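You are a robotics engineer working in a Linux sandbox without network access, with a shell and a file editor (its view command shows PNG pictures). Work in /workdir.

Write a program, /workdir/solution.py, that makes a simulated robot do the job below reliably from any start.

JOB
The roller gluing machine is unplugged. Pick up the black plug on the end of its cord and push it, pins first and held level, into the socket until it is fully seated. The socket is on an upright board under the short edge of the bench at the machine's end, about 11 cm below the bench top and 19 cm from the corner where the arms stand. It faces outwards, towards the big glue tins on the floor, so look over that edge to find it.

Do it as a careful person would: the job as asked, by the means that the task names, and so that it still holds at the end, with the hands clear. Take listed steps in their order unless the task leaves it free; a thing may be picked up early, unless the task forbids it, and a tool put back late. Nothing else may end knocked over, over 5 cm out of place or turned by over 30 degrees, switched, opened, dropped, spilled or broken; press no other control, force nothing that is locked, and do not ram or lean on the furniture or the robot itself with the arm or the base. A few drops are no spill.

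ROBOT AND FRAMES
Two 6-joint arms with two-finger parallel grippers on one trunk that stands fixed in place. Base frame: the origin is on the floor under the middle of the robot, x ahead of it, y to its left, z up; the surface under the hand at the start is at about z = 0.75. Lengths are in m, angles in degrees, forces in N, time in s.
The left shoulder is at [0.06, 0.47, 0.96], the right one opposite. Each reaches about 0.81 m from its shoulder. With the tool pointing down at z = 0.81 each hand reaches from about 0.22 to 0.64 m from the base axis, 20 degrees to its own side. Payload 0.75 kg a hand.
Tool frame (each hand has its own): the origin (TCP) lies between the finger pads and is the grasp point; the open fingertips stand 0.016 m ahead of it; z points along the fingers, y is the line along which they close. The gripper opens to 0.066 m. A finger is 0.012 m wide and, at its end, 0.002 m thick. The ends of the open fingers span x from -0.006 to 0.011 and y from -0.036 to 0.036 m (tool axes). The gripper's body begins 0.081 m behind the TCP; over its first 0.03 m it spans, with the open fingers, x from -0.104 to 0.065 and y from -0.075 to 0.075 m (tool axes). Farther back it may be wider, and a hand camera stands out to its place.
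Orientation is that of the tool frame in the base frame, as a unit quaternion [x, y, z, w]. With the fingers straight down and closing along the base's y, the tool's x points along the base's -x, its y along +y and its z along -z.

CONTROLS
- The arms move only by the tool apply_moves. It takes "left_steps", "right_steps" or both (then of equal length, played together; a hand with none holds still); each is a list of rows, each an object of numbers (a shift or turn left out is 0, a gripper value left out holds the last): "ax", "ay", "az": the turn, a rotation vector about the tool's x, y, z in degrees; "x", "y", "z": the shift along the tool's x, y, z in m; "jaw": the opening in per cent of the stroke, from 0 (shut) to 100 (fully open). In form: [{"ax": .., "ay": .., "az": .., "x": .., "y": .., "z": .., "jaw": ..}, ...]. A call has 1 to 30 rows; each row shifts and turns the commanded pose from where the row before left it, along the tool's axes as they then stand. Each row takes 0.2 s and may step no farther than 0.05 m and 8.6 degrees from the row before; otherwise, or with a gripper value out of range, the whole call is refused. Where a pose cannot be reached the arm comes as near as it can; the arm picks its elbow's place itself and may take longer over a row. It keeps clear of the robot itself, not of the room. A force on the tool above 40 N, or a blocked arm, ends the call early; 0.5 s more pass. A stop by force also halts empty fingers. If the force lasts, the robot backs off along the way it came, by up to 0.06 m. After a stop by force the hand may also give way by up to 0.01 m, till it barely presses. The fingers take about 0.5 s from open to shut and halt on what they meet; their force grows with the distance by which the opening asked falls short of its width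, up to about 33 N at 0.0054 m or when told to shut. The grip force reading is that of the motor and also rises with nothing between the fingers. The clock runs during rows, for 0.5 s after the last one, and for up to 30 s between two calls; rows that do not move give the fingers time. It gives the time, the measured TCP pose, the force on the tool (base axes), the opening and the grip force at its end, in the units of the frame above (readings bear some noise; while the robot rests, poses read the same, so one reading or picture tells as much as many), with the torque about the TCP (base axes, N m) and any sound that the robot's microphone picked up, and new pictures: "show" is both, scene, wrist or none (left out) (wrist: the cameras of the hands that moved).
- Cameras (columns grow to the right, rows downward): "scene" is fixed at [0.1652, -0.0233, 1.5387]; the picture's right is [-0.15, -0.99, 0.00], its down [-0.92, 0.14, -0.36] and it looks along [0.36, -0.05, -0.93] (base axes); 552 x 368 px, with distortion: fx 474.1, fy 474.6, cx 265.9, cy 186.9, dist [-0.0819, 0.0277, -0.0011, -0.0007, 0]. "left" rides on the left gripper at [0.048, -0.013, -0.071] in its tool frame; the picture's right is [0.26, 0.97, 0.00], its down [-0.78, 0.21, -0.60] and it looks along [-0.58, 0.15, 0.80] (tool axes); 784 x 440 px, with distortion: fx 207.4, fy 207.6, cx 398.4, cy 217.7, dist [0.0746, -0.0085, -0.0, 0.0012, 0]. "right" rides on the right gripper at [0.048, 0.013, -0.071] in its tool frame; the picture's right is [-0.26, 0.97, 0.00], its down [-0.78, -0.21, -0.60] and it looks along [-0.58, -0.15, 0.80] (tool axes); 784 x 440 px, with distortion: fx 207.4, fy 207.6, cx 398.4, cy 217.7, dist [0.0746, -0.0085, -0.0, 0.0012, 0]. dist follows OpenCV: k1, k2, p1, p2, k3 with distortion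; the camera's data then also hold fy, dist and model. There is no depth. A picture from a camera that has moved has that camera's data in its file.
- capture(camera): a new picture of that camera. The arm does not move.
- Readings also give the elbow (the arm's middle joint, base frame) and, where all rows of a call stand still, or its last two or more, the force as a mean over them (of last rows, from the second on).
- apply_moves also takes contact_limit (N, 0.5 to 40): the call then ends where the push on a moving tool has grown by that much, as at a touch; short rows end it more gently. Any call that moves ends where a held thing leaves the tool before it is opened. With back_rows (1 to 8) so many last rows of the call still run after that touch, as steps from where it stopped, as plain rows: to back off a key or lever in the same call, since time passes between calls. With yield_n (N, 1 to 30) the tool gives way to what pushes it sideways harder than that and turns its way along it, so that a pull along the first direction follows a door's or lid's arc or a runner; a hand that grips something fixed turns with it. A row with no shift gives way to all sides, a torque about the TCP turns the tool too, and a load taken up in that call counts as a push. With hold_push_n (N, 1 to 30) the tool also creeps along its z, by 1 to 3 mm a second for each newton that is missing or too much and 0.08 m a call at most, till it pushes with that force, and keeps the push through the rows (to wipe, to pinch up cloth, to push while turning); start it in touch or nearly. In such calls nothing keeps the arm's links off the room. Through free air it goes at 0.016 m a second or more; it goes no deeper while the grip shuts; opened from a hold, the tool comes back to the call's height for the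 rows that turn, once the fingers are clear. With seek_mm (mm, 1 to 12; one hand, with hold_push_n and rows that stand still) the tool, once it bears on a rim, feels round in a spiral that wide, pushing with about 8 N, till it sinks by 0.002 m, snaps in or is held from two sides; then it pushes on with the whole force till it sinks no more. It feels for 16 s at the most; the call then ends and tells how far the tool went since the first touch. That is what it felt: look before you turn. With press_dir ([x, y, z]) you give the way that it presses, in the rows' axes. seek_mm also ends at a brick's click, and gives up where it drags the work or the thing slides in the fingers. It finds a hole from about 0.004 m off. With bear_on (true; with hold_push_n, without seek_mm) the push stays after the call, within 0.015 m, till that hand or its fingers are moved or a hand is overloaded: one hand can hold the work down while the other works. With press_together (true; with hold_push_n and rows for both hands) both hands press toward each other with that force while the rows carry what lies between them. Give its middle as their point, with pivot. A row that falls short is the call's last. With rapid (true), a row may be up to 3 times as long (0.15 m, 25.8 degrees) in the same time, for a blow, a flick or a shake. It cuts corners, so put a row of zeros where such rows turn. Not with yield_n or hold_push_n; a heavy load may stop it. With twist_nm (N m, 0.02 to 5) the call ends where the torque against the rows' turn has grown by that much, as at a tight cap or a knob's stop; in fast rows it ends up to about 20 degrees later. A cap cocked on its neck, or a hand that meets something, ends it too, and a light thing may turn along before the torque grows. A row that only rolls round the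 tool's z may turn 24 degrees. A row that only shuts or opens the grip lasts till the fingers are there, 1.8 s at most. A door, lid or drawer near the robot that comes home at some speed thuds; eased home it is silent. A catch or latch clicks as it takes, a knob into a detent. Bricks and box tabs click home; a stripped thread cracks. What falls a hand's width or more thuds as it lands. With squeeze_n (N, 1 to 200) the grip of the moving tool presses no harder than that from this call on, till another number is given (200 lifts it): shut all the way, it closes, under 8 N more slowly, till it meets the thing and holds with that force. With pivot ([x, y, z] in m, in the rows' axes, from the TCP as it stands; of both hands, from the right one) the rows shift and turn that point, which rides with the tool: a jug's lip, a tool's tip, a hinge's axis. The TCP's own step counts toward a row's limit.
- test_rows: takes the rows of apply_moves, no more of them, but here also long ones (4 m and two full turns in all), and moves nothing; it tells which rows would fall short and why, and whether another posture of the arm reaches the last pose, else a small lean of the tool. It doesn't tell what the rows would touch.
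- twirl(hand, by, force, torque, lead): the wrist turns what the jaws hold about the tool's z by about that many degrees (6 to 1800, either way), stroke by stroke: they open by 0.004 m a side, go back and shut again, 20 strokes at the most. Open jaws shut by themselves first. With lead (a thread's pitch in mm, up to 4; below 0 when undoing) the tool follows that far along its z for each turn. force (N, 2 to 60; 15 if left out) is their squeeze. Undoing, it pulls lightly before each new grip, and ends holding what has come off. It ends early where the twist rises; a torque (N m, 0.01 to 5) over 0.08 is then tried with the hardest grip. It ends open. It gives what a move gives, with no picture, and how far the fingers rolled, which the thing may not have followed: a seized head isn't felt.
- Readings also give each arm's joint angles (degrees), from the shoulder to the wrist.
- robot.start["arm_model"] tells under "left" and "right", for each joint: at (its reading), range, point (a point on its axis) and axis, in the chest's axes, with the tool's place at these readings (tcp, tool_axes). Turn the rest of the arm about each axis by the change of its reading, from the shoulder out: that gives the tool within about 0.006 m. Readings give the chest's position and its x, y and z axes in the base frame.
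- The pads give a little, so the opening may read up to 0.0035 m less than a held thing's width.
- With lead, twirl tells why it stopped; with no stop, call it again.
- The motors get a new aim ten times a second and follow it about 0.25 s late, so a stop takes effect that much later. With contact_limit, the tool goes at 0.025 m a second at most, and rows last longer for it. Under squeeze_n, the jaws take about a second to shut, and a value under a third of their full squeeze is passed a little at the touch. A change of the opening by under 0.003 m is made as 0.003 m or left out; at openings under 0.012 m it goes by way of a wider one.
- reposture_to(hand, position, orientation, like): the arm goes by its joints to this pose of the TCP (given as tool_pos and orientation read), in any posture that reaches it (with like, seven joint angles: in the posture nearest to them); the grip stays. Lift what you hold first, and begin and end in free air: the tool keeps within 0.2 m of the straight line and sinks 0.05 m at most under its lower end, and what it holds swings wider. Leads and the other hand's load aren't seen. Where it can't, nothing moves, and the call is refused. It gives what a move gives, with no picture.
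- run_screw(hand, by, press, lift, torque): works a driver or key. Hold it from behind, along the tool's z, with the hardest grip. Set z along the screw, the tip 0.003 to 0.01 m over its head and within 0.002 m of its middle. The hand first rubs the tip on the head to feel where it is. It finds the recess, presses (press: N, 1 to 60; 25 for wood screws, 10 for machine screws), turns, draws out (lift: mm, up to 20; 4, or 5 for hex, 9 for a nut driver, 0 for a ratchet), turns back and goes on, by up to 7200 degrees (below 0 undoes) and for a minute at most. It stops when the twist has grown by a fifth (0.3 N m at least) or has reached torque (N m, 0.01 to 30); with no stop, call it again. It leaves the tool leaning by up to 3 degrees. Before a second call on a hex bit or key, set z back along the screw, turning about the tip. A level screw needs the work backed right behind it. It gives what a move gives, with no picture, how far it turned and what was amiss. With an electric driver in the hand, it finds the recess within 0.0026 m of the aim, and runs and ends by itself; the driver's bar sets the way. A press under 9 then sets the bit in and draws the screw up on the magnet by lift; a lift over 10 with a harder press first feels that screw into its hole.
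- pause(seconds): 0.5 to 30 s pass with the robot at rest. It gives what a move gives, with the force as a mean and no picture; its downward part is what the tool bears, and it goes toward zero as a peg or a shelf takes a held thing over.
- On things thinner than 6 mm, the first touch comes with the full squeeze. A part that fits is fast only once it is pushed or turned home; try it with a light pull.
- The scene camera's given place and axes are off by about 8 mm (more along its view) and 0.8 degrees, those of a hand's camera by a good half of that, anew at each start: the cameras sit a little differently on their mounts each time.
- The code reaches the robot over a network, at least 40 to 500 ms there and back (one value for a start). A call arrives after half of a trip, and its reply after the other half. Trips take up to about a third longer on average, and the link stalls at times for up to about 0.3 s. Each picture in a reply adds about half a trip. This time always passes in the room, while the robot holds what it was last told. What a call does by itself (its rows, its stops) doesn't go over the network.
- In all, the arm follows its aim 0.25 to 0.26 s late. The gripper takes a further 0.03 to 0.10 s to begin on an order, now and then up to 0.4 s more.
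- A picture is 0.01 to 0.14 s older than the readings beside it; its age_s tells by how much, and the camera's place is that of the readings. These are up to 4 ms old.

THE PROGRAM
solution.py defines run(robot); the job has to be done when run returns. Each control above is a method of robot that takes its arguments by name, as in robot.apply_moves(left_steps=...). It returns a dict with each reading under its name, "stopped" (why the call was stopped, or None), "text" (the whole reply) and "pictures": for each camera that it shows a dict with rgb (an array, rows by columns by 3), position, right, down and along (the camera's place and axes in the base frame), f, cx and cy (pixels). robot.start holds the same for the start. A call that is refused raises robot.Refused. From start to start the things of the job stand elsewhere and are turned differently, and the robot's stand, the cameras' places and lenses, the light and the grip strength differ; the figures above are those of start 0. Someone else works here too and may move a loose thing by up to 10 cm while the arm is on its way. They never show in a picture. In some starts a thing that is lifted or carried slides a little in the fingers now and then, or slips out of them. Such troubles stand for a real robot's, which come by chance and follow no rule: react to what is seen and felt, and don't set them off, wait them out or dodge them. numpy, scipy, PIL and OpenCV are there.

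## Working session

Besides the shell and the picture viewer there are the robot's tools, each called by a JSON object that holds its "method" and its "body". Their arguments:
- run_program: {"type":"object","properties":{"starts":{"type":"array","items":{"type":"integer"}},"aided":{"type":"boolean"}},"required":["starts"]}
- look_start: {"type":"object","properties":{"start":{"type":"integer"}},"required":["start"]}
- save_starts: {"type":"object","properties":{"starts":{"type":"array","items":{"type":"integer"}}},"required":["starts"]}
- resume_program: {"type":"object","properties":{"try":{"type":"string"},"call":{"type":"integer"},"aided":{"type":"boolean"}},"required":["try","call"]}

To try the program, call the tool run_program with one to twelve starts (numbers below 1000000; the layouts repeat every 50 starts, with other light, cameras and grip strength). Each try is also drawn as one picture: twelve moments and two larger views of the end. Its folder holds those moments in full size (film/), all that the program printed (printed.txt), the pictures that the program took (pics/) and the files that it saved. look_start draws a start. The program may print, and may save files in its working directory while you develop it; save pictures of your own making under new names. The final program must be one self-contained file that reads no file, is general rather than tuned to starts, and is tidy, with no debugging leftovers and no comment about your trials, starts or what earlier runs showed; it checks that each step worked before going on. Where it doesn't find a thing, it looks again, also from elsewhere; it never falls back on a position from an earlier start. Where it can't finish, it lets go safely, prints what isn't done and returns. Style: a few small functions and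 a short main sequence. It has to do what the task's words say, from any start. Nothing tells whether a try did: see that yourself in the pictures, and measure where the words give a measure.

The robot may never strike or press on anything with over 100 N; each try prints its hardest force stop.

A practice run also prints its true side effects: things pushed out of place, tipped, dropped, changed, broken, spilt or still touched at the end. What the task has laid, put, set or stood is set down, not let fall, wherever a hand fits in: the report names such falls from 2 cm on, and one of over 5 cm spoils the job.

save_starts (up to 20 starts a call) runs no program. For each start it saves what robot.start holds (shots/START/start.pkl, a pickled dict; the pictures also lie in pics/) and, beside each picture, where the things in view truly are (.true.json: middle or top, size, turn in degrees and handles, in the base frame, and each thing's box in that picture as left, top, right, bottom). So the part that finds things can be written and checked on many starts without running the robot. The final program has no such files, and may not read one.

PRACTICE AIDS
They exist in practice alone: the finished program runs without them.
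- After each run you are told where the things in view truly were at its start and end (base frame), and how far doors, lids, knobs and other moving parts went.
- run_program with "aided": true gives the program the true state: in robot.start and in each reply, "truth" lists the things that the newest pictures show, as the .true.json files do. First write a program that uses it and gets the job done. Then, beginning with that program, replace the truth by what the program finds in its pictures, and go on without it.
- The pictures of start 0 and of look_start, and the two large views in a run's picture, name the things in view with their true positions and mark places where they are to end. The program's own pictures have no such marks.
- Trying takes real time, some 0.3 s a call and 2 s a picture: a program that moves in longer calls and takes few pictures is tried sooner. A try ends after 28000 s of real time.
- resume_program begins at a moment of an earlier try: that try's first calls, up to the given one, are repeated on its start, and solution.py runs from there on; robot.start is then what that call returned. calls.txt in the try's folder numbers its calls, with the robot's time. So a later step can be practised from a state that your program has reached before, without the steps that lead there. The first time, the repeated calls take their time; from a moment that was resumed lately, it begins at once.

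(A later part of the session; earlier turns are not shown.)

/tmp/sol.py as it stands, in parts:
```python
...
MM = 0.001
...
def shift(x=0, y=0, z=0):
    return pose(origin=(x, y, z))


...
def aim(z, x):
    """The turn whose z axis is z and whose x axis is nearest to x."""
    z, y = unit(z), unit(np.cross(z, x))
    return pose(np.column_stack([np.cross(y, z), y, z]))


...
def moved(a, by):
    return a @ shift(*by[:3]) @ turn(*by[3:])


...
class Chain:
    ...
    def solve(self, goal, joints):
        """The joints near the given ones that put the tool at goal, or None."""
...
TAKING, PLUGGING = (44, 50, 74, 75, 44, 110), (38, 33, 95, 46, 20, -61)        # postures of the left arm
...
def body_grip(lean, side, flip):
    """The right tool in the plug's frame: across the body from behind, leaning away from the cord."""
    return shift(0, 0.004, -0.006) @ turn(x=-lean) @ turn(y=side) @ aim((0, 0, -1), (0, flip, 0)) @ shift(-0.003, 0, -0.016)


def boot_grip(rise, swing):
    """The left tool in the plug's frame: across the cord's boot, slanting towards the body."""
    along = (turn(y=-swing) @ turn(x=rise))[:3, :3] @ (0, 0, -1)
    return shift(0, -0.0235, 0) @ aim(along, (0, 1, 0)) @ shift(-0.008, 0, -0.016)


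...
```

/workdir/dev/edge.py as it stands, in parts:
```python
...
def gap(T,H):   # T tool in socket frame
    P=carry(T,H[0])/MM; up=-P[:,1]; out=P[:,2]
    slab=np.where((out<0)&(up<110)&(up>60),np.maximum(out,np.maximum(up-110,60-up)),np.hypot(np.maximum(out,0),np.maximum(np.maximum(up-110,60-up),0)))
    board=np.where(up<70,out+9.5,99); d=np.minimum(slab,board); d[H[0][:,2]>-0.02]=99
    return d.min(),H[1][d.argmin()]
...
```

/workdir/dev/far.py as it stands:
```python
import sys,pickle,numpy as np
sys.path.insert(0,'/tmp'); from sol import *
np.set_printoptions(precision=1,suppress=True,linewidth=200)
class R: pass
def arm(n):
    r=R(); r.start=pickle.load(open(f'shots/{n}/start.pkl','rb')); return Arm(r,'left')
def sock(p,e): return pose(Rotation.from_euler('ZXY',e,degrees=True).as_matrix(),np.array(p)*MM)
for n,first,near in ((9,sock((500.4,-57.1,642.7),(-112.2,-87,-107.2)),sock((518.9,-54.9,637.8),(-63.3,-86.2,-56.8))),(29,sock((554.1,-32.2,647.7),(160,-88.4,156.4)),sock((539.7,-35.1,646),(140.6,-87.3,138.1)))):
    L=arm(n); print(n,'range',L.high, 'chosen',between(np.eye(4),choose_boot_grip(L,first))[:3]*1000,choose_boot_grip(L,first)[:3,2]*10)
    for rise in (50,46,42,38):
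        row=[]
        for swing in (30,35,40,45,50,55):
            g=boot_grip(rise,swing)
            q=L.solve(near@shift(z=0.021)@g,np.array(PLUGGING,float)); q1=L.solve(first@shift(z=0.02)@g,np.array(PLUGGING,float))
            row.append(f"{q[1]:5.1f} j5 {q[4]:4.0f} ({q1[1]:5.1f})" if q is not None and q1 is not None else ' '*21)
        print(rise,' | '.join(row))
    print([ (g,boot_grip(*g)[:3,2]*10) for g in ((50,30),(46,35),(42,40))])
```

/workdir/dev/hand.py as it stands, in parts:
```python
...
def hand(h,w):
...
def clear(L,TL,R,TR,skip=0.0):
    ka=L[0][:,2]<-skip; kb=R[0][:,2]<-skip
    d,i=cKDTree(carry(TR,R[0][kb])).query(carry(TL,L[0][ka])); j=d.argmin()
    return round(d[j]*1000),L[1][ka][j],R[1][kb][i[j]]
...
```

```bash
cd /workdir && cat dev/meet2.py; cat dev/edge2.py; grep -h "^   held" runs/03[3-6]*/debug.txt | awk '{print}' | tr -d '[]' | awk '{printf "%s ", $6}'; echo; grep -h "start_pins>follow plug" runs/03[3-6]*/debug.txt | sed 's/.* d \[//; s/\].*//' | awk '{printf "%s ", $5}'
```

```text
import sys,pickle,glob,numpy as np
sys.path.insert(0,'/tmp'); from sol import *
np.set_printoptions(precision=0,suppress=True,linewidth=200)
class R: pass
r=R(); r.start=pickle.load(open('shots/29/start.pkl','rb'))
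L=Arm(r,'left'); Rr=Arm(r,'right')
for sx,sy in ((0.53,-0.052),(0.555,-0.04)):
  socket=shift(sx,sy,0.64)@FACING; grip=choose_boot_grip(L,socket)
  for yaw in (175,185,195,205,215):
    out=[]
    for dx,dy in ((0.06,.1),(0.09,.1),(0.12,.1),(0.09,.08),(0.12,.08)):
        m=shift(sx-dx,sy-dy,BENCH+0.07)@turn(z=yaw)
        q=L.nearest(m@grip,np.eye(4),np.array(TAKING,float),0.01)
        e=between(m@grip,L.forward(q)[0])
        out.append(f'{q[1]:.0f}/{q[2]:.0f}/{q[4]:.0f}/{q[5]:.0f} e{np.linalg.norm(e[3:]):.0f}')
    print(sx,sy,yaw,out)
exec(open('dev/edge.py').read().split('for g in')[0])
def plugpts(depth):
    P=np.vstack([box(-0.016,0.016,-0.018,0.018,-0.012,0.012),box(-0.018,0.018,-0.014,0.014,-0.008,0.008),box(-0.005,0.005,-0.036,-0.02,-0.005,0.005),box(-0.003,0.003,-0.07,-0.036,-0.003,0.003)])
    return cKDTree(P+(0,0,0.031-depth))
errs=[np.zeros(6),np.array((-5,-6,0,4,-3.5,-1)),np.array((2,-8,0,2,-3,-1)),np.array((4,3,0,-1,1,2))]
for g in ((50,30),(46,35),(42,40)):
    G=boot_grip(*g)
    for xt in ((0,0,1),(0,0.5,1),(0,1,1),(0,1,0.5)):
        R=aim(G[:3,2],xt); phi=between(aim(G[:3,2],(0,0,1)),R)[5]; T=R@shift(0.002,0,-0.016)
        E=[moved(np.eye(4),e*(MM,MM,MM,1,1,1)) for e in errs]
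        print(g,xt,'phi %.0f'%phi,'push',np.array([gap(shift(z=0.024)@e@T,shut)[0] for e in E]),*[f'| look+{k}: bench {np.array([gap(shift(z=0.027+k*MM)@e@T,opened)[0] for e in E])} plug {np.array([plugpts(0.008)[0:1] if 0 else plugpts(0.008).query(carry(shift(z=0.035+k*MM)@e@T,opened[0]))[0].min()*1000 for e in E])}' for k in (10,18)])
-1.7 -2.1 -1.5 -2.5 -0.9 -2.2 -1.4 -1.9 -1.5 -1.1 -0.8 -0.9 -1.8 -2.2 -2.5 -3.3 -2. -2.6 -1.4 -1.7 -1.3 -4. -4.5 -6.7 -1.3 -2.8 -1.9 -6.5 -0.7 -1.5 -1.4 -6.6 -1.3 -0.9 -4.1 -2.5 -2.6 -2. 
0.5 0.4 0.4 0.1 -0.1 -0.2 0.2 -9.1 -0.1 0.4 -0.3 -2.9 -0.4 -6.4 0.2 -4.8 -0.3 0.1 -6. -0.4 3. 0.1 -5.8 1.2 -3.7 0. -0.4 -0.5 -0.2 0.5 -3.8 -1.5 -8.3 -6.8 -3.5 -2.1 -0.6 -0.5 
```

```bash
cd /workdir && cat >> dev/far.py <<'EOF'
    for rise in (46,44,42,40,38):
        row=[];q=np.array(PLUGGING,float)
        for swing in (30,35,40,43,46,49):
            q=L.solve(near@shift(z=0.021)@boot_grip(rise,swing),q); row.append(f"{q[1]:5.1f} {q[3]:4.0f} {q[4]:3.0f} {q[5]:4.0f}")
        print(rise,' | '.join(row))
EOF
python dev/far.py | grep -v "j5\|array"; cat > dev/edge3.py <<'EOF'
exec(open('dev/edge.py').read().split('for g in')[0])
errs=[np.zeros(6),np.array((-5,-6,0,4,-3.5,-1)),np.array((-8,-11,0,4,-3.5,-1)),np.array((2,-8,0,2,-3,-1)),np.array((4,3,0,-1,1,2))]
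E=[moved(np.eye(4),e*(MM,MM,MM,1,1,1)) for e in errs]
Lh=hand('left',0.015); Lo=hand('left',0.033); R=hand('right',0.018); Ro=hand('right',0.033)
for g in ((50,30),(46,35),(42,40),(42,45),(44,45),(46,45),(44,48),(46,50)):
    G=boot_grip(*g); T=aim(G[:3,2],(0,1,1))@shift(0.002,0,-0.016)
    print(g,'boot',gap(shift(z=0.021)@G,boot),'jaw45 %.0f'%gap(shift(z=0.021)@G,Lh)[0],'push',np.array([gap(shift(z=0.024)@e@T,shut)[0] for e in E]),'look',np.array([gap(shift(z=0.044)@e@T,opened)[0] for e in E]))
    print('     hand-over',[ (lean,flip,clear(Lh,G,R,body_grip(lean,0,flip),0.0)[0],clear(Lh,G,Ro,body_grip(lean,0,flip),-1)[0],clear(Lo,G@shift(z=-0.045),R,body_grip(lean,0,flip),-1)[0]) for lean,flip in ((0,-1),(10,-1),(10,1),(20,1),(20,-1),(30,1),(30,-1),(45,1))])
EOF
python dev/edge3.py
```

```text
9 range [175.  70. 178. 175. 126. 175.] chosen [ -4.2 -40.2   5. ] [ 4.8  6.7 -5.7]
46  71.1   49  17  -67 |  70.4   44  12  -58 |  69.9   31   9  -40 |  69.8   15   7  -22 |  69.7   -8   6    3 |  69.8  -29   7   28
44  70.9   60  16  -78 |  70.1   60  11  -73 |  69.7   51   6  -61 |  69.6   33   4  -40 |  69.5  -13   3    9 |  69.6  -52   4   50
42  70.8   73  15  -91 |  70.0   78  10  -92 |  69.6   86   5  -95 |  69.4   97   2 -104 |  69.4   34  -1  -39 |  69.5   76  -3  -78
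40  70.8   85  15 -103 |  70.0   97  11 -111 |  69.6  118   6 -127 |  69.5  144   5 -151 |  69.4  184   4 -188 |  69.5  217   5 -219
38  70.9   97  16 -115 |  70.1  112  12 -126 |  69.7  136   9 -146 |  69.6  156   8 -164 |  69.5  180   7 -185 |  69.6  203   8 -205
29 range [175.  70. 178. 175. 126. 175.] chosen [ -4.2 -40.2   5. ] [ 4.8  6.7 -5.7]
46  69.6   55  16  -64 |  68.9   48  12  -53 |  68.5   31   9  -32 |  68.4   14   8  -12 |  68.4   -6   8   11 |  68.5  -23   9   30
44  69.3   67  15  -76 |  68.7   64  10  -69 |  68.3   50   6  -50 |  68.2   25   4  -23 |  68.2  -14   4   19 |  68.3  -40   6   47
42  69.2   81  14  -90 |  68.5   84   9  -89 |  68.1   86   5  -87 |  68.0   81   2  -79 |  68.0  112  -1 -107 |  68.1  103  -4  -96
40  69.2   94  15 -103 |  68.5  104  10 -109 |  68.1  124   6 -125 |  68.0  154   4 -152 |  68.0  206   3 -201 |  68.1  241   5 -233
38  69.3  106  16 -115 |  68.6  121  11 -126 |  68.2  145   8 -145 |  68.1  167   7 -165 |  68.1  194   7 -190 |  68.2  219   8 -212
(50, 30) boot (np.float64(15.837259381500608), np.str_('f-1')) jaw45 11 push [24. 20. 24. 25. 25.] look [36. 31. 35. 36. 37.]
     hand-over [(0, -1, 14, 14, 23), (10, -1, 26, 26, 41), (10, 1, 21, 21, 28), (20, 1, 36, 29, 54), (20, -1, 36, 30, 57), (30, 1, 40, 30, 62), (30, -1, 42, 30, 63), (45, 1, 46, 31, 64)]
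(46, 35) boot (np.float64(16.037403032556924), np.str_('rail')) jaw45 11 push [22. 18. 22. 22. 24.] look [35. 29. 33. 35. 37.]
     hand-over [(0, -1, 8, 8, 16), (10, -1, 26, 26, 34), (10, 1, 13, 13, 20), (20, 1, 36, 30, 46), (20, -1, 38, 30, 51), (30, 1, 40, 30, 61), (30, -1, 42, 30, 62), (45, 1, 45, 31, 62)]
(42, 40) boot (np.float64(12.653144664802069), np.str_('rail')) jaw45 10 push [19. 14. 18. 19. 21.] look [32. 26. 30. 31. 35.]
     hand-over [(0, -1, 4, 4, 10), (10, -1, 21, 21, 28), (10, 1, 6, 6, 13), (20, 1, 31, 30, 39), (20, -1, 37, 30, 46), (30, 1, 39, 30, 60), (30, -1, 41, 30, 60), (45, 1, 45, 31, 61)]
(42, 45) boot (np.float64(4.79577769092472), np.str_('rail')) jaw45 5 push [13.  7. 11. 12. 15.] look [25. 19. 23. 25. 28.]
     hand-over [(0, -1, 4, 4, 10), (10, -1, 22, 22, 28), (10, 1, 6, 6, 15), (20, 1, 31, 30, 41), (20, -1, 38, 31, 46), (30, 1, 40, 31, 60), (30, -1, 42, 31, 60), (45, 1, 45, 32, 60)]
(44, 45) boot (np.float64(3.559103947173585), np.str_('rail')) jaw45 4 push [12.  7. 11. 12. 14.] look [24. 18. 22. 24. 26.]
     hand-over [(0, -1, 7, 7, 12), (10, -1, 24, 24, 30), (10, 1, 10, 10, 18), (20, 1, 34, 31, 44), (20, -1, 39, 31, 48), (30, 1, 41, 31, 60), (30, -1, 42, 31, 60), (45, 1, 46, 32, 61)]
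(46, 45) boot (np.float64(2.7172199846433664), np.str_('rail')) jaw45 3 push [11.  7. 11. 11. 13.] look [23. 18. 22. 23. 25.]
     hand-over [(0, -1, 9, 9, 15), (10, -1, 27, 27, 33), (10, 1, 12, 12, 21), (20, 1, 37, 31, 48), (20, -1, 39, 31, 50), (30, 1, 41, 31, 61), (30, -1, 43, 32, 61), (45, 1, 47, 32, 62)]
(44, 48) boot (np.float64(-0.17552332333877985), np.str_('rail')) jaw45 -0 push [ 8.  3.  8.  8. 10.] look [20. 15. 19. 20. 22.]
     hand-over [(0, -1, 7, 7, 13), (10, -1, 25, 25, 31), (10, 1, 10, 10, 20), (20, 1, 34, 31, 46), (20, -1, 39, 31, 49), (30, 1, 41, 32, 60), (30, -1, 43, 32, 60), (45, 1, 46, 33, 61)]
(46, 50) boot (np.float64(-1.9263787701716446), np.str_('rail')) jaw45 -2 push [5. 1. 5. 6. 7.] look [17. 12. 16. 17. 19.]
     hand-over [(0, -1, 10, 10, 15), (10, -1, 28, 28, 33), (10, 1, 13, 13, 25), (20, 1, 37, 32, 50), (20, -1, 40, 32, 51), (30, 1, 42, 32, 61), (30, -1, 44, 32, 61), (45, 1, 47, 33, 62)]
```

```bash
cd /workdir && grep -n "TROUBLE\|^grip\|plug_on_bench\|pick_up\|set_down" runs/036_start29/debug.txt | grep -v " tips " | sed 's/fetch_and_start>//' | cut -c1-220 | tail -42; echo; grep -n "TROUBLE\|^grip\|plug_on_bench\|pick_up\|!!" runs/036_start4/debug.txt | grep -v " tips " | sed 's/fetch_and_start>//' | cut -c1-220 | head -70
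```

```text
11:c6 t13 #7 find_plug>plug_on_bench plug 0.75 at [ 554.5 -245.4  782. ] [116.3  10.5  -1.7] d [  8.7   4.9   2.9 -13.7   5.6   3.5] (0.1s) T[ 557. -243.  771.] y115.0 t9
12:grip [0.  9.4 9.4] [ 0.  -0.5 -0.9] [23.5 37.5 89.6  4.3 33.7 -5.5] [  28.7   41.3   77.3   33.1   66.1 -106.3] True
13:  c7 pick_up>reach>lead_to right p[ 567.7 -243.2  904.5] q[23.1 25.5 90.1  4.9 33.5 -6.8] lag[ 0.7  0.6 -1.  -0.6 -0.4  1.3] w66.0 F[-16.4  -7.6   1.4] 
14:  c8 pick_up>hover>go>reach>lead_to right p[ 547.7 -248.7  844. ] q[23.6 32.  88.3  3.3 40.2 -4.5] lag[ 0.2  0.7 -0.5  0.5  0.2 -0.3] w66.0 F[-17.8  -9.3   1.2] {'stride': 0.02}
16:c9 t20 #9 pick_up>hover>follow plug 0.85 at [ 557.3 -242.4  781.2] [115.5   8.1   0.2] d [ 1.4 -4.  -0.2 -2.4  1.8 -0.8] (0.1s) T[ 557. -243.  771.] y115.0 t9
17:  c10 pick_up>hover>go>reach>lead_to right p[ 549.8 -245.6  812.5] q[24.5 34.9 90.5  0.7 32.9 -2.1] lag[ 0.3  0.7  0.6 -0.1 -0.8  0.4] w66.0 F[4.4 1.6 5.3] {'stride': 0.02}
19:c11 t22 #11 pick_up>hover>follow plug 0.84 at [ 557.3 -241.1  781.1] [115.4   8.4   0.8] d [ 1.2 -0.5  0.1  0.3  0.5 -0.1] (0.1s) T[ 557. -243.  771.] y115.0 t9
20:  c12 pick_up>go>reach>lead_to right p[ 551.  -244.5  790.5] q[24.9 37.7 90.3 -1.  30.5 -0.4] lag[ 0.3  0.4 -0.3  0.2 -0.6  0.2] w66.0 F[-15.3  -6.9   5.9] {'stride': 0.015}
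21:  c13 pick_up>take>grip right p[ 551.6 -244.6  790.4] q[24.9 37.8 90.2 -1.3 30.4 -0. ] lag[ 0.3  0.3 -0.2  0.5 -0.5 -0.2] w35.1 F[-13.1  -7.    4.9] {'jaw': 0, 'rest': 2}
22:  c14 pick_up>go>reach>lead_to right p[ 550.2 -244.7  825. ] q[25.  33.9 89.3 -1.4 35.8 -0.1] lag[ 0.2 -2.1 -0.2  0.2 -0.  -0.1] w35.1 F[ 6.3  2.4 -9.8] {'stride': 0.015}
23:  c15 pick_up>reach>lead_to right p[ 463.8 -137.6  878.8] q[  28.7   35.6   77.3   32.3   66.1 -105.9] lag[ 0.3  0.2 -0.3  0.8  0.1 -0.4] w35.0 F[-19.  -10.7  -0.6] {'stride': 0.02}
24:  c16 pick_up>reach>lead_to right p[ 455.1 -140.8  831.3] q[  28.8   41.1   77.1   32.4   66.2 -105.9] lag[ 0.2  0.6 -0.   0.7 -0.  -0.4] w35.0 F[-6.6 -4.5  3.3] {'stride': 0.02}
455:TROUBLE the pins did not go into the holes
458:  c193 clear_hands>set_down>reach>lead_to left p[449.9 -97.7 906.9] q[ 45.5  50.9  57.3  63.5  41.9 143.8] lag[ 0.3  0.1  0.3  0.4 -0.3 -0.1] w9.6 F[-17.5  17.7   1.9] {'stride': 0.02}
459:  c194 clear_hands>set_down>go>reach>lead_to left p[441.5 -95.9 777.4] q[ 46.1  64.1  55.2  69.8  38.8 136.1] lag[-0.1  0.8 -0.  -0.6 -0.   0.5] w9.5 F[-14.2  14.3  10.4] {'stride': 0.01}
473:c205 t325 #113 find_plug>plug_on_bench plug 0.70 at [ 441.6 -136.2  776.4] [-165.7   22.3    2.7] d [   1.7    1.1    1.4    7.8  -31.5 -162.3] (0.1s) T[ 441. -130.  771.] y-166.0 t16
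476:c207 t331 #115 find_plug>plug_on_bench plug 0.73 at [ 436.6 -130.1  784.4] [-167.8   17.    -1.6] d [   6.7    5.3    9.4    0.3  -25.  -166.3] (1.3s) T[ 441. -130.  771.] y-166.0 t16
477:c207 t331 #116 find_plug>plug_on_bench plug 0.76 at [ 437.8 -129.2  782.6] [-167.1   16.7    3.1] d [ 1.5 -4.8  8.8 -5.5 -0.1 -1.5] (0.1s) T[ 441. -130.  771.] y-166.0 t16
478:grip [ 0.  14.6  6.4] [ 0.  -0.5 -0.9] [ 36.5  37.6  87.9  15.2  47.6 102.7] [28.1 41.6 77.4 33.2 66.1 72.9] True
479:  c208 pick_up>reach>lead_to right p[ 458.2 -128.6  899.1] q[ 36.6  25.7  87.9  14.3  48.1 103.1] lag[-0.3  0.6 -0.3  0.8 -0.4 -0.4] w66.0 F[-16.3 -10.9   0. ] 
480:  c209 pick_up>hover>go>reach>lead_to right p[ 439.7 -144.1  841. ] q[ 36.4  32.3  86.9  13.4  53.7 104.8] lag[-0.1  0.8 -0.9  0.5  0.2 -0. ] w66.0 F[-15.4 -11.9   1.1] {'stride': 0.02}
482:c210 t340 #118 pick_up>hover>follow plug 0.84 at [ 439.7 -128.   779.9] [-165.6   15.6    1.1] d [-1.9 -1.5 -2.5 -1.2 -1.5  1.4] (0.1s) T[ 441. -130.  771.] y-166.0 t16
483:  c211 pick_up>hover>go>reach>lead_to right p[ 442.7 -145.3  807.4] q[ 35.4  36.9  86.   15.8  52.1 101.6] lag[ 0.1  0.9 -1.2  0.7  0.1 -0.3] w66.0 F[-14.7 -11.3   4.2] {'stride': 0.02}
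485:c212 t343 #120 pick_up>hover>follow plug 0.86 at [ 439.1 -127.7  779.5] [-165.7   15.9   -0.1] d [ 0.5 -0.6 -0.2  0.3 -1.2 -0.1] (0.1s) T[ 441. -130.  771.] y-166.0 t16
486:  c213 pick_up>go>reach>lead_to right p[ 442.2 -142.3  786.6] q[ 35.6  40.2  84.4  16.3  52.  101.5] lag[ 0.4  0.4 -0.3  0.6 -0.4 -0.2] w66.0 F[-14.3 -11.4   5.3] {'stride': 0.015}
487:  c214 pick_up>go>reach>lead_to right p[ 442.8 -141.3  786.3] q[ 35.6  40.2  84.4  16.5  51.6 101.4] lag[ 0.4 -1.3  0.6  0.4 -0.3 -0.1] w66.0 F[13.8  9.1 -3.1] {'stride': 0.015}
488:  c215 pick_up>go>reach>lead_to right p[ 441.5 -142.2  784.6] q[ 35.7  40.3  84.6  16.3  51.7 101.5] lag[ 0.4 -1.8  0.6  0.5 -0.4 -0.2] w66.0 F[18.  11.9 -7.2] {'stride': 0.015}
489:  c216 pick_up>go>reach>lead_to right p[ 441.2 -142.1  786.3] q[ 35.7  40.   84.8  16.2  51.6 101.6] lag[ 0.3 -2.1  0.4  0.6 -0.3 -0.3] w66.0 F[ 7.8  5.9 -9.4] {'stride': 0.015}
490:  c217 pick_up>go>reach>lead_to right p[ 444.  -140.2  789.4] q[ 35.7  40.   84.2  16.2  51.8 101.7] lag[ 0.3 -2.1 -0.1  0.7 -0.5 -0.4] w66.0 F[-3.5 -2.1 -8.2] {'stride': 0.015}
491:  c218 pick_up>take>grip right p[ 444.4 -139.8  789.8] q[ 35.7  39.9  84.2  16.4  51.6 101.6] lag[ 0.4 -2.1 -0.1  0.5 -0.3 -0.2] w35.1 F[ 4.8  2.6 -3.8] {'jaw': 0, 'rest': 2}
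492:  c219 pick_up>go>reach>lead_to right p[ 444.4 -141.4  827.9] q[ 35.7  35.9  83.3  14.9  56.5 103.2] lag[ 0.4 -2.2 -0.4  0.5  0.1  0.1] w35.1 F[ -1.7  -2.1 -10.4] {'stride': 0.015}
493:  !! 220 pick_up>reach>lead_to>drive stopped in row 4 (right hand): the held thing left the tool; the commanded pose is now the measured one None []
494:  c220 pick_up>reach>lead_to right p[ 466.4 -141.4  881.7] q[28.2 35.3 77.3 32.3 66.4 73.6] lag[0. 0. 0. 0. 0. 0.] w0.0 F[-4.7 -3.  -0.3] {'stride': 0.02}
495:TROUBLE the plug left the right hand
515:c237 t392 #127 find_plug>plug_on_bench plug 0.65 at [ 601.5 -192.2  803.9] [45.5 18.8 28.4] d [-39.2 -26.3  28.9   6.3  34.1  48.8] (0.5s) T[465. -45. 770.] y-180.0 t90
516:TROUBLE the plug is out of reach
536:c254 t429 #134 find_plug>plug_on_bench plug 0.60 at [ 606.8 -189.6  800. ] [45.  18.5 29.2] d [-31.6 -21.4  25.    5.8  34.7  48.3] (0.5s) T[465. -45. 770.] y-180.0 t90
537:TROUBLE the plug is out of reach
557:c271 t466 #141 find_plug>plug_on_bench plug 0.63 at [ 604.1 -190.6  802.8] [45.2 17.9 28.1] d [-36.3 -24.3  27.8   5.6  33.5  48.3] (0.5s) T[465. -45. 770.] y-180.0 t90
558:TROUBLE the plug is out of reach
578:c288 t504 #148 find_plug>plug_on_bench plug 0.57 at [ 612.1 -186.2  798. ] [46.2 17.8 27.7] d [-28.6 -16.7  23.    5.4  33.1  49.2] (0.5s) T[465. -45. 770.] y-180.0 t90
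579:TROUBLE the plug is out of reach

7:c4 t9 #4 find_plug>plug_on_bench plug 0.73 at [503.1 -58.2 777.1] [-124.9   -1.5    0.8] d [  -0.9    0.2    2.1    0.     2.  -124.9] (0.1s) T[511. -56. 771.] y-125.0 t1
10:c6 t16 #6 find_plug>plug_on_bench plug 0.77 at [513.6 -62.9 777.1] [-132.9   -5.4   -0.3] d [   3.6    3.6    2.1   -3.1    6.1 -132.7] (1.4s) T[511. -56. 771.] y-125.0 t1
11:c6 t16 #7 find_plug>plug_on_bench plug 0.78 at [513.5 -63.  777.3] [-131.4   -6.8   -0.6] d [-2.1 11.2  0.5 -5.3 -0.9 -6.5] (0.1s) T[511. -56. 771.] y-125.0 t1
12:grip [1.7 7.  9.9] [-0.1  0.  -1. ] [38.6 65.4 33.6  7.8 77.  78.8] [ 49.7  49.7  55.6   0.   74.7 124.7] True
13:  c7 pick_up>reach>lead_to right p[535.7 -55.1 911.9] q[38.7 54.  33.3  7.8 77.2 78.4] lag[-0.2  0.3 -0.1  0.1 -0.1  0.4] w66.0 F[-28.1 -22.1  -5.8] 
14:  c8 pick_up>hover>go>reach>lead_to right p[520.8 -68.4 833.8] q[38.5 63.8 27.8  7.9 84.  79.7] lag[ 0.  -0.8  2.2 -0.2 -0.9  0. ] w66.0 F[-28.1 -23.1  -0.5] {'stride': 0.02}
16:c9 t26 #9 pick_up>hover>follow plug 0.80 at [511.5 -57.4 782.8] [-129.6   -4.7   -0.5] d [-2.8 -5.7  4.8  2.1 -0.1  1.7] (0.2s) T[511. -56. 771.] y-125.0 t1
17:  c10 pick_up>hover>go>reach>lead_to right p[518.6 -58.7 824.6] q[40.  64.1 28.9  6.  81.2 79. ] lag[ 0.1 -1.7  2.9 -0.3 -1.6 -0.2] w66.0 F[16.  13.1  2.2] {'stride': 0.02}
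19:c11 t29 #11 pick_up>hover>follow plug 0.81 at [510.7 -58.2 782.4] [-129.7   -5.8   -0.1] d [ 1.1 -0.1 -0.4 -1.1  0.4 -0. ] (0.1s) T[511. -56. 771.] y-125.0 t1
20:  c12 pick_up>go>reach>lead_to right p[518.8 -61.2 797.3] q[39.5 65.3 31.7  7.  77.6 78.1] lag[-0.2 -0.3  2.2 -0.  -1.  -0.1] w66.0 F[6.8 6.4 5.9] {'stride': 0.015}
21:  c13 pick_up>go>reach>lead_to right p[518.5 -63.4 792.2] q[39.4 65.7 31.9  7.  77.6 78.2] lag[-0.1 -2.3  2.1  0.  -1.1 -0.1] w66.0 F[14.3 11.7 -2.7] {'stride': 0.015}
22:  c14 pick_up>go>reach>lead_to right p[518.6 -63.2 792.2] q[39.4 65.8 31.7  7.  77.7 78.2] lag[-0.1 -3.   2.3  0.  -1.4 -0.1] w66.0 F[19.5 15.5 -5. ] {'stride': 0.015}
23:  !! 15 pick_up>go>reach>lead_to>drive stopped in row 1 (right hand): the force on the tool passed its limit at 40 N (the readings are from after the stop); the commanded pose is now the measured one None []
24:  c15 pick_up>go>reach>lead_to right p[519.4 -62.1 797.5] q[39.4 65.5 31.2  7.  78.  78.2] lag[0. 0. 0. 0. 0. 0.] w66.0 F[4.8 4.3 3.2] {'stride': 0.015}
25:TROUBLE the right hand met something
34:  !! 24 clear_hands>reach>lead_to>drive stopped in row 2 (right hand): the force on the tool passed its limit at 40 N (the readings are from after the stop); the commanded pose is now the measured one None []
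36:  !! 25 clear_hands>reach>lead_to>drive stopped in row 3 (right hand): the force on the tool passed its limit at 40 N (the readings are from after the stop); the commanded pose is now the measured one None []
38:  !! 26 clear_hands>reach>lead_to>drive stopped in row 3 (right hand): the force on the tool passed its limit at 40 N (the readings are from after the stop); the commanded pose is now the measured one None []
47:c31 t69 #16 find_plug>plug_on_bench plug 0.72 at [503.2 -58.2 777.3] [-124.9   -1.7    0.7] d [  -0.9    0.8    2.3   -0.1    2.3 -124.9] (0.1s) T[511. -56. 771.] y-125.0 t1
50:c33 t75 #18 find_plug>plug_on_bench plug 0.76 at [514.2 -63.  776. ] [-132.7   -5.4   -0.1] d [   6.1    3.9    1.    -2.8    6.2 -132.6] (1.4s) T[511. -56. 771.] y-125.0 t1
51:c33 t75 #19 find_plug>plug_on_bench plug 0.77 at [514.2 -63.  776. ] [-131.1   -7.     0.1] d [-2.3 11.8 -0.9 -5.3 -0.2 -6.2] (0.1s) T[511. -56. 771.] y-125.0 t1
52:grip [1.7 7.  9.9] [-0.1  0.  -1. ] [38.5 64.7 35.3  8.3 75.3 78.1] [ 49.7  49.7  55.6   0.   74.7 124.7] True
53:  c34 pick_up>reach>lead_to right p[538.1 -58.  912.5] q[38.3 52.6 36.1  8.  75.  77.6] lag[-0.1  0.3 -0.6  0.3  0.1  0.5] w66.0 F[-30.  -22.7  -5.8] 
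54:  c35 pick_up>hover>go>reach>lead_to right p[522.2 -68.9 836.1] q[38.3 62.4 30.1  8.1 82.3 79. ] lag[ 0.3 -0.8  1.9  0.  -0.9  0.1] w66.0 F[-19.4 -16.1   0.9] {'stride': 0.02}
56:c36 t85 #21 pick_up>hover>follow plug 0.80 at [511.8 -57.6 782.8] [-129.7   -5.6   -0. ] d [-2.6 -6.2  6.1  1.4 -0.3  1.4] (0.2s) T[511. -56. 771.] y-125.0 t1
57:  c37 pick_up>hover>go>reach>lead_to right p[519.7 -60.4 819.6] q[39.5 63.4 31.3  6.8 79.2 78.6] lag[ 0.2 -0.2  1.2 -0.  -0.7 -0.2] w66.0 F[5.6 4.1 6.1] {'stride': 0.02}
59:c38 t88 #23 pick_up>hover>follow plug 0.81 at [511.5 -58.9 782.5] [-130.    -6.2   -0. ] d [ 1.2  0.6 -0.2 -0.5  0.  -0.3] (0.1s) T[511. -56. 771.] y-125.0 t1
60:  c39 pick_up>go>reach>lead_to right p[520.  -64.  795.1] q[39.1 64.8 33.1  7.4 76.6 78.2] lag[-0.1 -0.2  1.   0.  -0.3 -0.1] w66.0 F[7.  5.8 4.9] {'stride': 0.015}
61:  c40 pick_up>go>reach>lead_to right p[517.4 -64.8 791.2] q[39.2 64.7 34.   7.3 76.3 78.1] lag[ 0.3 -0.1  0.3  0.   0.1 -0. ] w66.0 F[6.  4.8 3.3] {'stride': 0.015}
62:  c41 pick_up>take>grip right p[515.7 -64.4 790.8] q[39.3 65.  33.6  7.3 76.9 77.9] lag[ 0.2 -0.4  0.7  0.  -0.5  0.2] w35.9 F[-18.  -15.1   2.9] {'jaw': 0, 'rest': 2}
63:  c42 pick_up>go>reach>lead_to right p[513.4 -65.9 817. ] q[39.3 64.2 30.   7.3 82.5 78.7] lag[ 0.2 -3.7  1.3 -0.  -0.5 -0.1] w37.0 F[ 3.9  3.2 -8.4] {'stride': 0.015}
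64:  !! 43 pick_up>reach>lead_to>drive stopped in row 1 (right hand): the held thing left the tool; the commanded pose is now the measured one None []
65:  c43 pick_up>reach>lead_to right p[510.8 -62.  828.6] q[39.8 62.9 30.5  7.2 82.7 80.4] lag[0. 0. 0. 0. 0. 0.] w0.0 F[-22.  -18.6  -1.5] {'stride': 0.02}
66:  !! 44 pick_up>reach>lead_to>drive stopped in row 3 (right hand): the force on the tool passed its limit at 40 N (the readings are from after the stop); the commanded pose is now the measured one None []
67:  c44 pick_up>reach>lead_to right p[499.3 -59.5 828.2] q[41.1 60.6 35.   6.1 81.1 87. ] lag[0. 0. 0. 0. 0. 0.] w0.0 F[-27.  -24.   -0.1] {'stride': 0.02}
68:  !! 45 pick_up>reach>lead_to>drive stopped in row 3 (right hand): the force on the tool passed its limit at 40 N (the readings are from after the stop); the commanded pose is now the measured one None []
69:  c45 pick_up>reach>lead_to right p[485.6 -55.7 826.7] q[42.5 58.7 38.9  5.2 79.8 94.7] lag[0. 0. 0. 0. 0. 0.] w0.0 F[-26.2 -25.   -0.5] {'stride': 0.02}
70:  c46 pick_up>reach>lead_to right p[426.9 -38.1 893.8] q[ 49.6  42.8  56.4   0.2  74.2 123.5] lag[ 0.4 -1.8 -0.3 -0.2  0.1  1.1] w0.0 F[21.1 24.6  1.6] {'stride': 0.02}
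71:TROUBLE the plug left the right hand
87:c59 t132 #28 find_plug>plug_on_bench plug 0.73 at [492.2 -63.9 777. ] [-137.7   -1.3    0.8] d [   0.    -1.     2.     0.3    1.9 -137.7] (0.1s) T[501. -62. 771.] y-137.0 t3
90:c61 t138 #30 find_plug>plug_on_bench plug 0.77 at [501.5 -68.  776.9] [-143.8   -4.    -0.5] d [   3.3    2.9    1.9   -2.3    4.8 -143.7] (1.3s) T[501. -62. 771.] y-137.0 t3
91:c61 t138 #31 find_plug>plug_on_bench plug 0.77 at [501.6 -67.9 776.7] [-143.5   -4.4   -0.6] d [-4.3  9.3 -0.1 -3.1 -1.1 -5.7] (0.1s) T[501. -62. 771.] y-137.0 t3
92:grip [ 1.7  6.6 10. ] [-0.1 -0.3 -0.9] [  33.6   59.8   48.1   26.2   69.6 -100.3] [ 43.6  42.7  71.4  20.7  57.8 -71.4] True
93:  c62 pick_up>reach>lead_to right p[523.4 -62.8 913.2] q[  33.6   47.4   48.8   26.3   69.3 -100.6] lag[ 0.2  0.6 -1.1 -0.1  0.5  0.3] w66.0 F[-27.5 -17.1  -2.8] 
94:  c63 pick_up>hover>go>reach>lead_to right p[504.6 -75.3 834.4] q[ 33.6  56.1  45.9  25.4  75.3 -98.4] lag[ 0.2 -0.1  0.2  0.1 -0.4  0.6] w66.0 F[-28.7 -18.1   0.6] {'stride': 0.02}
96:c64 t147 #33 pick_up>hover>follow plug 0.80 at [502.7 -62.  786.4] [-142.4   -3.4   -0.5] d [-4.3 -4.8  9.4  1.   0.1  1.1] (0.2s) T[501. -62. 771.] y-137.0 t3
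97:  c65 pick_up>hover>go>reach>lead_to right p[504.4 -68.3 815.5] q[ 34.4  58.7  44.3  24.6  74.1 -98.5] lag[ 0.3  0.1 -0.  -0.1 -0.7  0.2] w66.0 F[-25.3 -19.8   3.5] {'stride': 0.02}
99:c66 t151 #35 pick_up>hover>follow plug 0.85 at [503.2 -63.6 786.7] [-142.5   -2.7   -1.3] d [ 0.6  1.5  0.3  0.6 -0.8 -0.2] (0.1s) T[501. -62. 771.] y-137.0 t3
100:  c67 pick_up>go>reach>lead_to right p[507.1 -68.1 796.7] q[ 34.6  61.6  42.   23.7  74.  -98.2] lag[ 0.2 -0.6  1.4  0.1 -1.3  0.1] w66.0 F[-27.  -19.6   2.7] {'stride': 0.015}
101:  c68 pick_up>go>reach>lead_to right p[509.5 -66.4 796.6] q[ 34.6  61.4  42.3  23.7  72.8 -98.3] lag[-0.  -2.3  1.2  0.1 -0.7  0.2] w66.0 F[19.9 13.7 -3.4] {'stride': 0.015}
102:  c69 pick_up>go>reach>lead_to right p[506.9 -69.8 792.7] q[ 34.4  61.7  42.5  23.8  73.6 -98.5] lag[-0.  -2.8  1.4  0.  -0.4  0.3] w66.0 F[22.4 14.9 -7.8] {'stride': 0.015}
103:  c70 pick_up>go>reach>lead_to right p[507.7 -69.6 795.9] q[ 34.4  61.3  42.8  23.9  73.4 -98.5] lag[ 0.  -3.2  1.3 -0.1 -1.   0.4] w66.0 F[18.1 13.8 -6.3] {'stride': 0.015}
104:  c71 pick_up>take>grip right p[509.7 -68.6 799.8] q[ 34.4  60.8  43.   23.9  72.8 -98.8] lag[ 0.  -2.7  1.1 -0.  -0.5  0.6] w36.2 F[18.8 13.2 -4.6] {'jaw': 0, 'rest': 2}
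105:  c72 pick_up>go>reach>lead_to right p[508.2 -68.9 836.6] q[ 34.4  57.7  41.8  23.4  76.8 -97.1] lag[-0.1 -3.  -0.2  0.   0.1  0.4] w36.2 F[ -3.2  -2.2 -10.5] {'stride': 0.015}
106:  c73 pick_up>reach>lead_to right p[428.5 -36.  893.7] q[ 43.7  36.2  71.4  20.5  57.3 -72.1] lag[ 0.2 -2.5  0.7  0.2 -0.4  0.7] w35.6 F[20.2 18.2 -2.8] {'stride': 0.02}
107:  c74 pick_up>reach>lead_to right p[419.9 -46.9 831.6] q[ 43.4  42.3  71.9  20.6  57.7 -72.1] lag[0.1 0.2 0.3 0.1 0.1 0.8] w35.5 F[-1.7 -2.3  3.5] {'stride': 0.02}
280:  !! 153 press_home>push>press>drive None snap []
```

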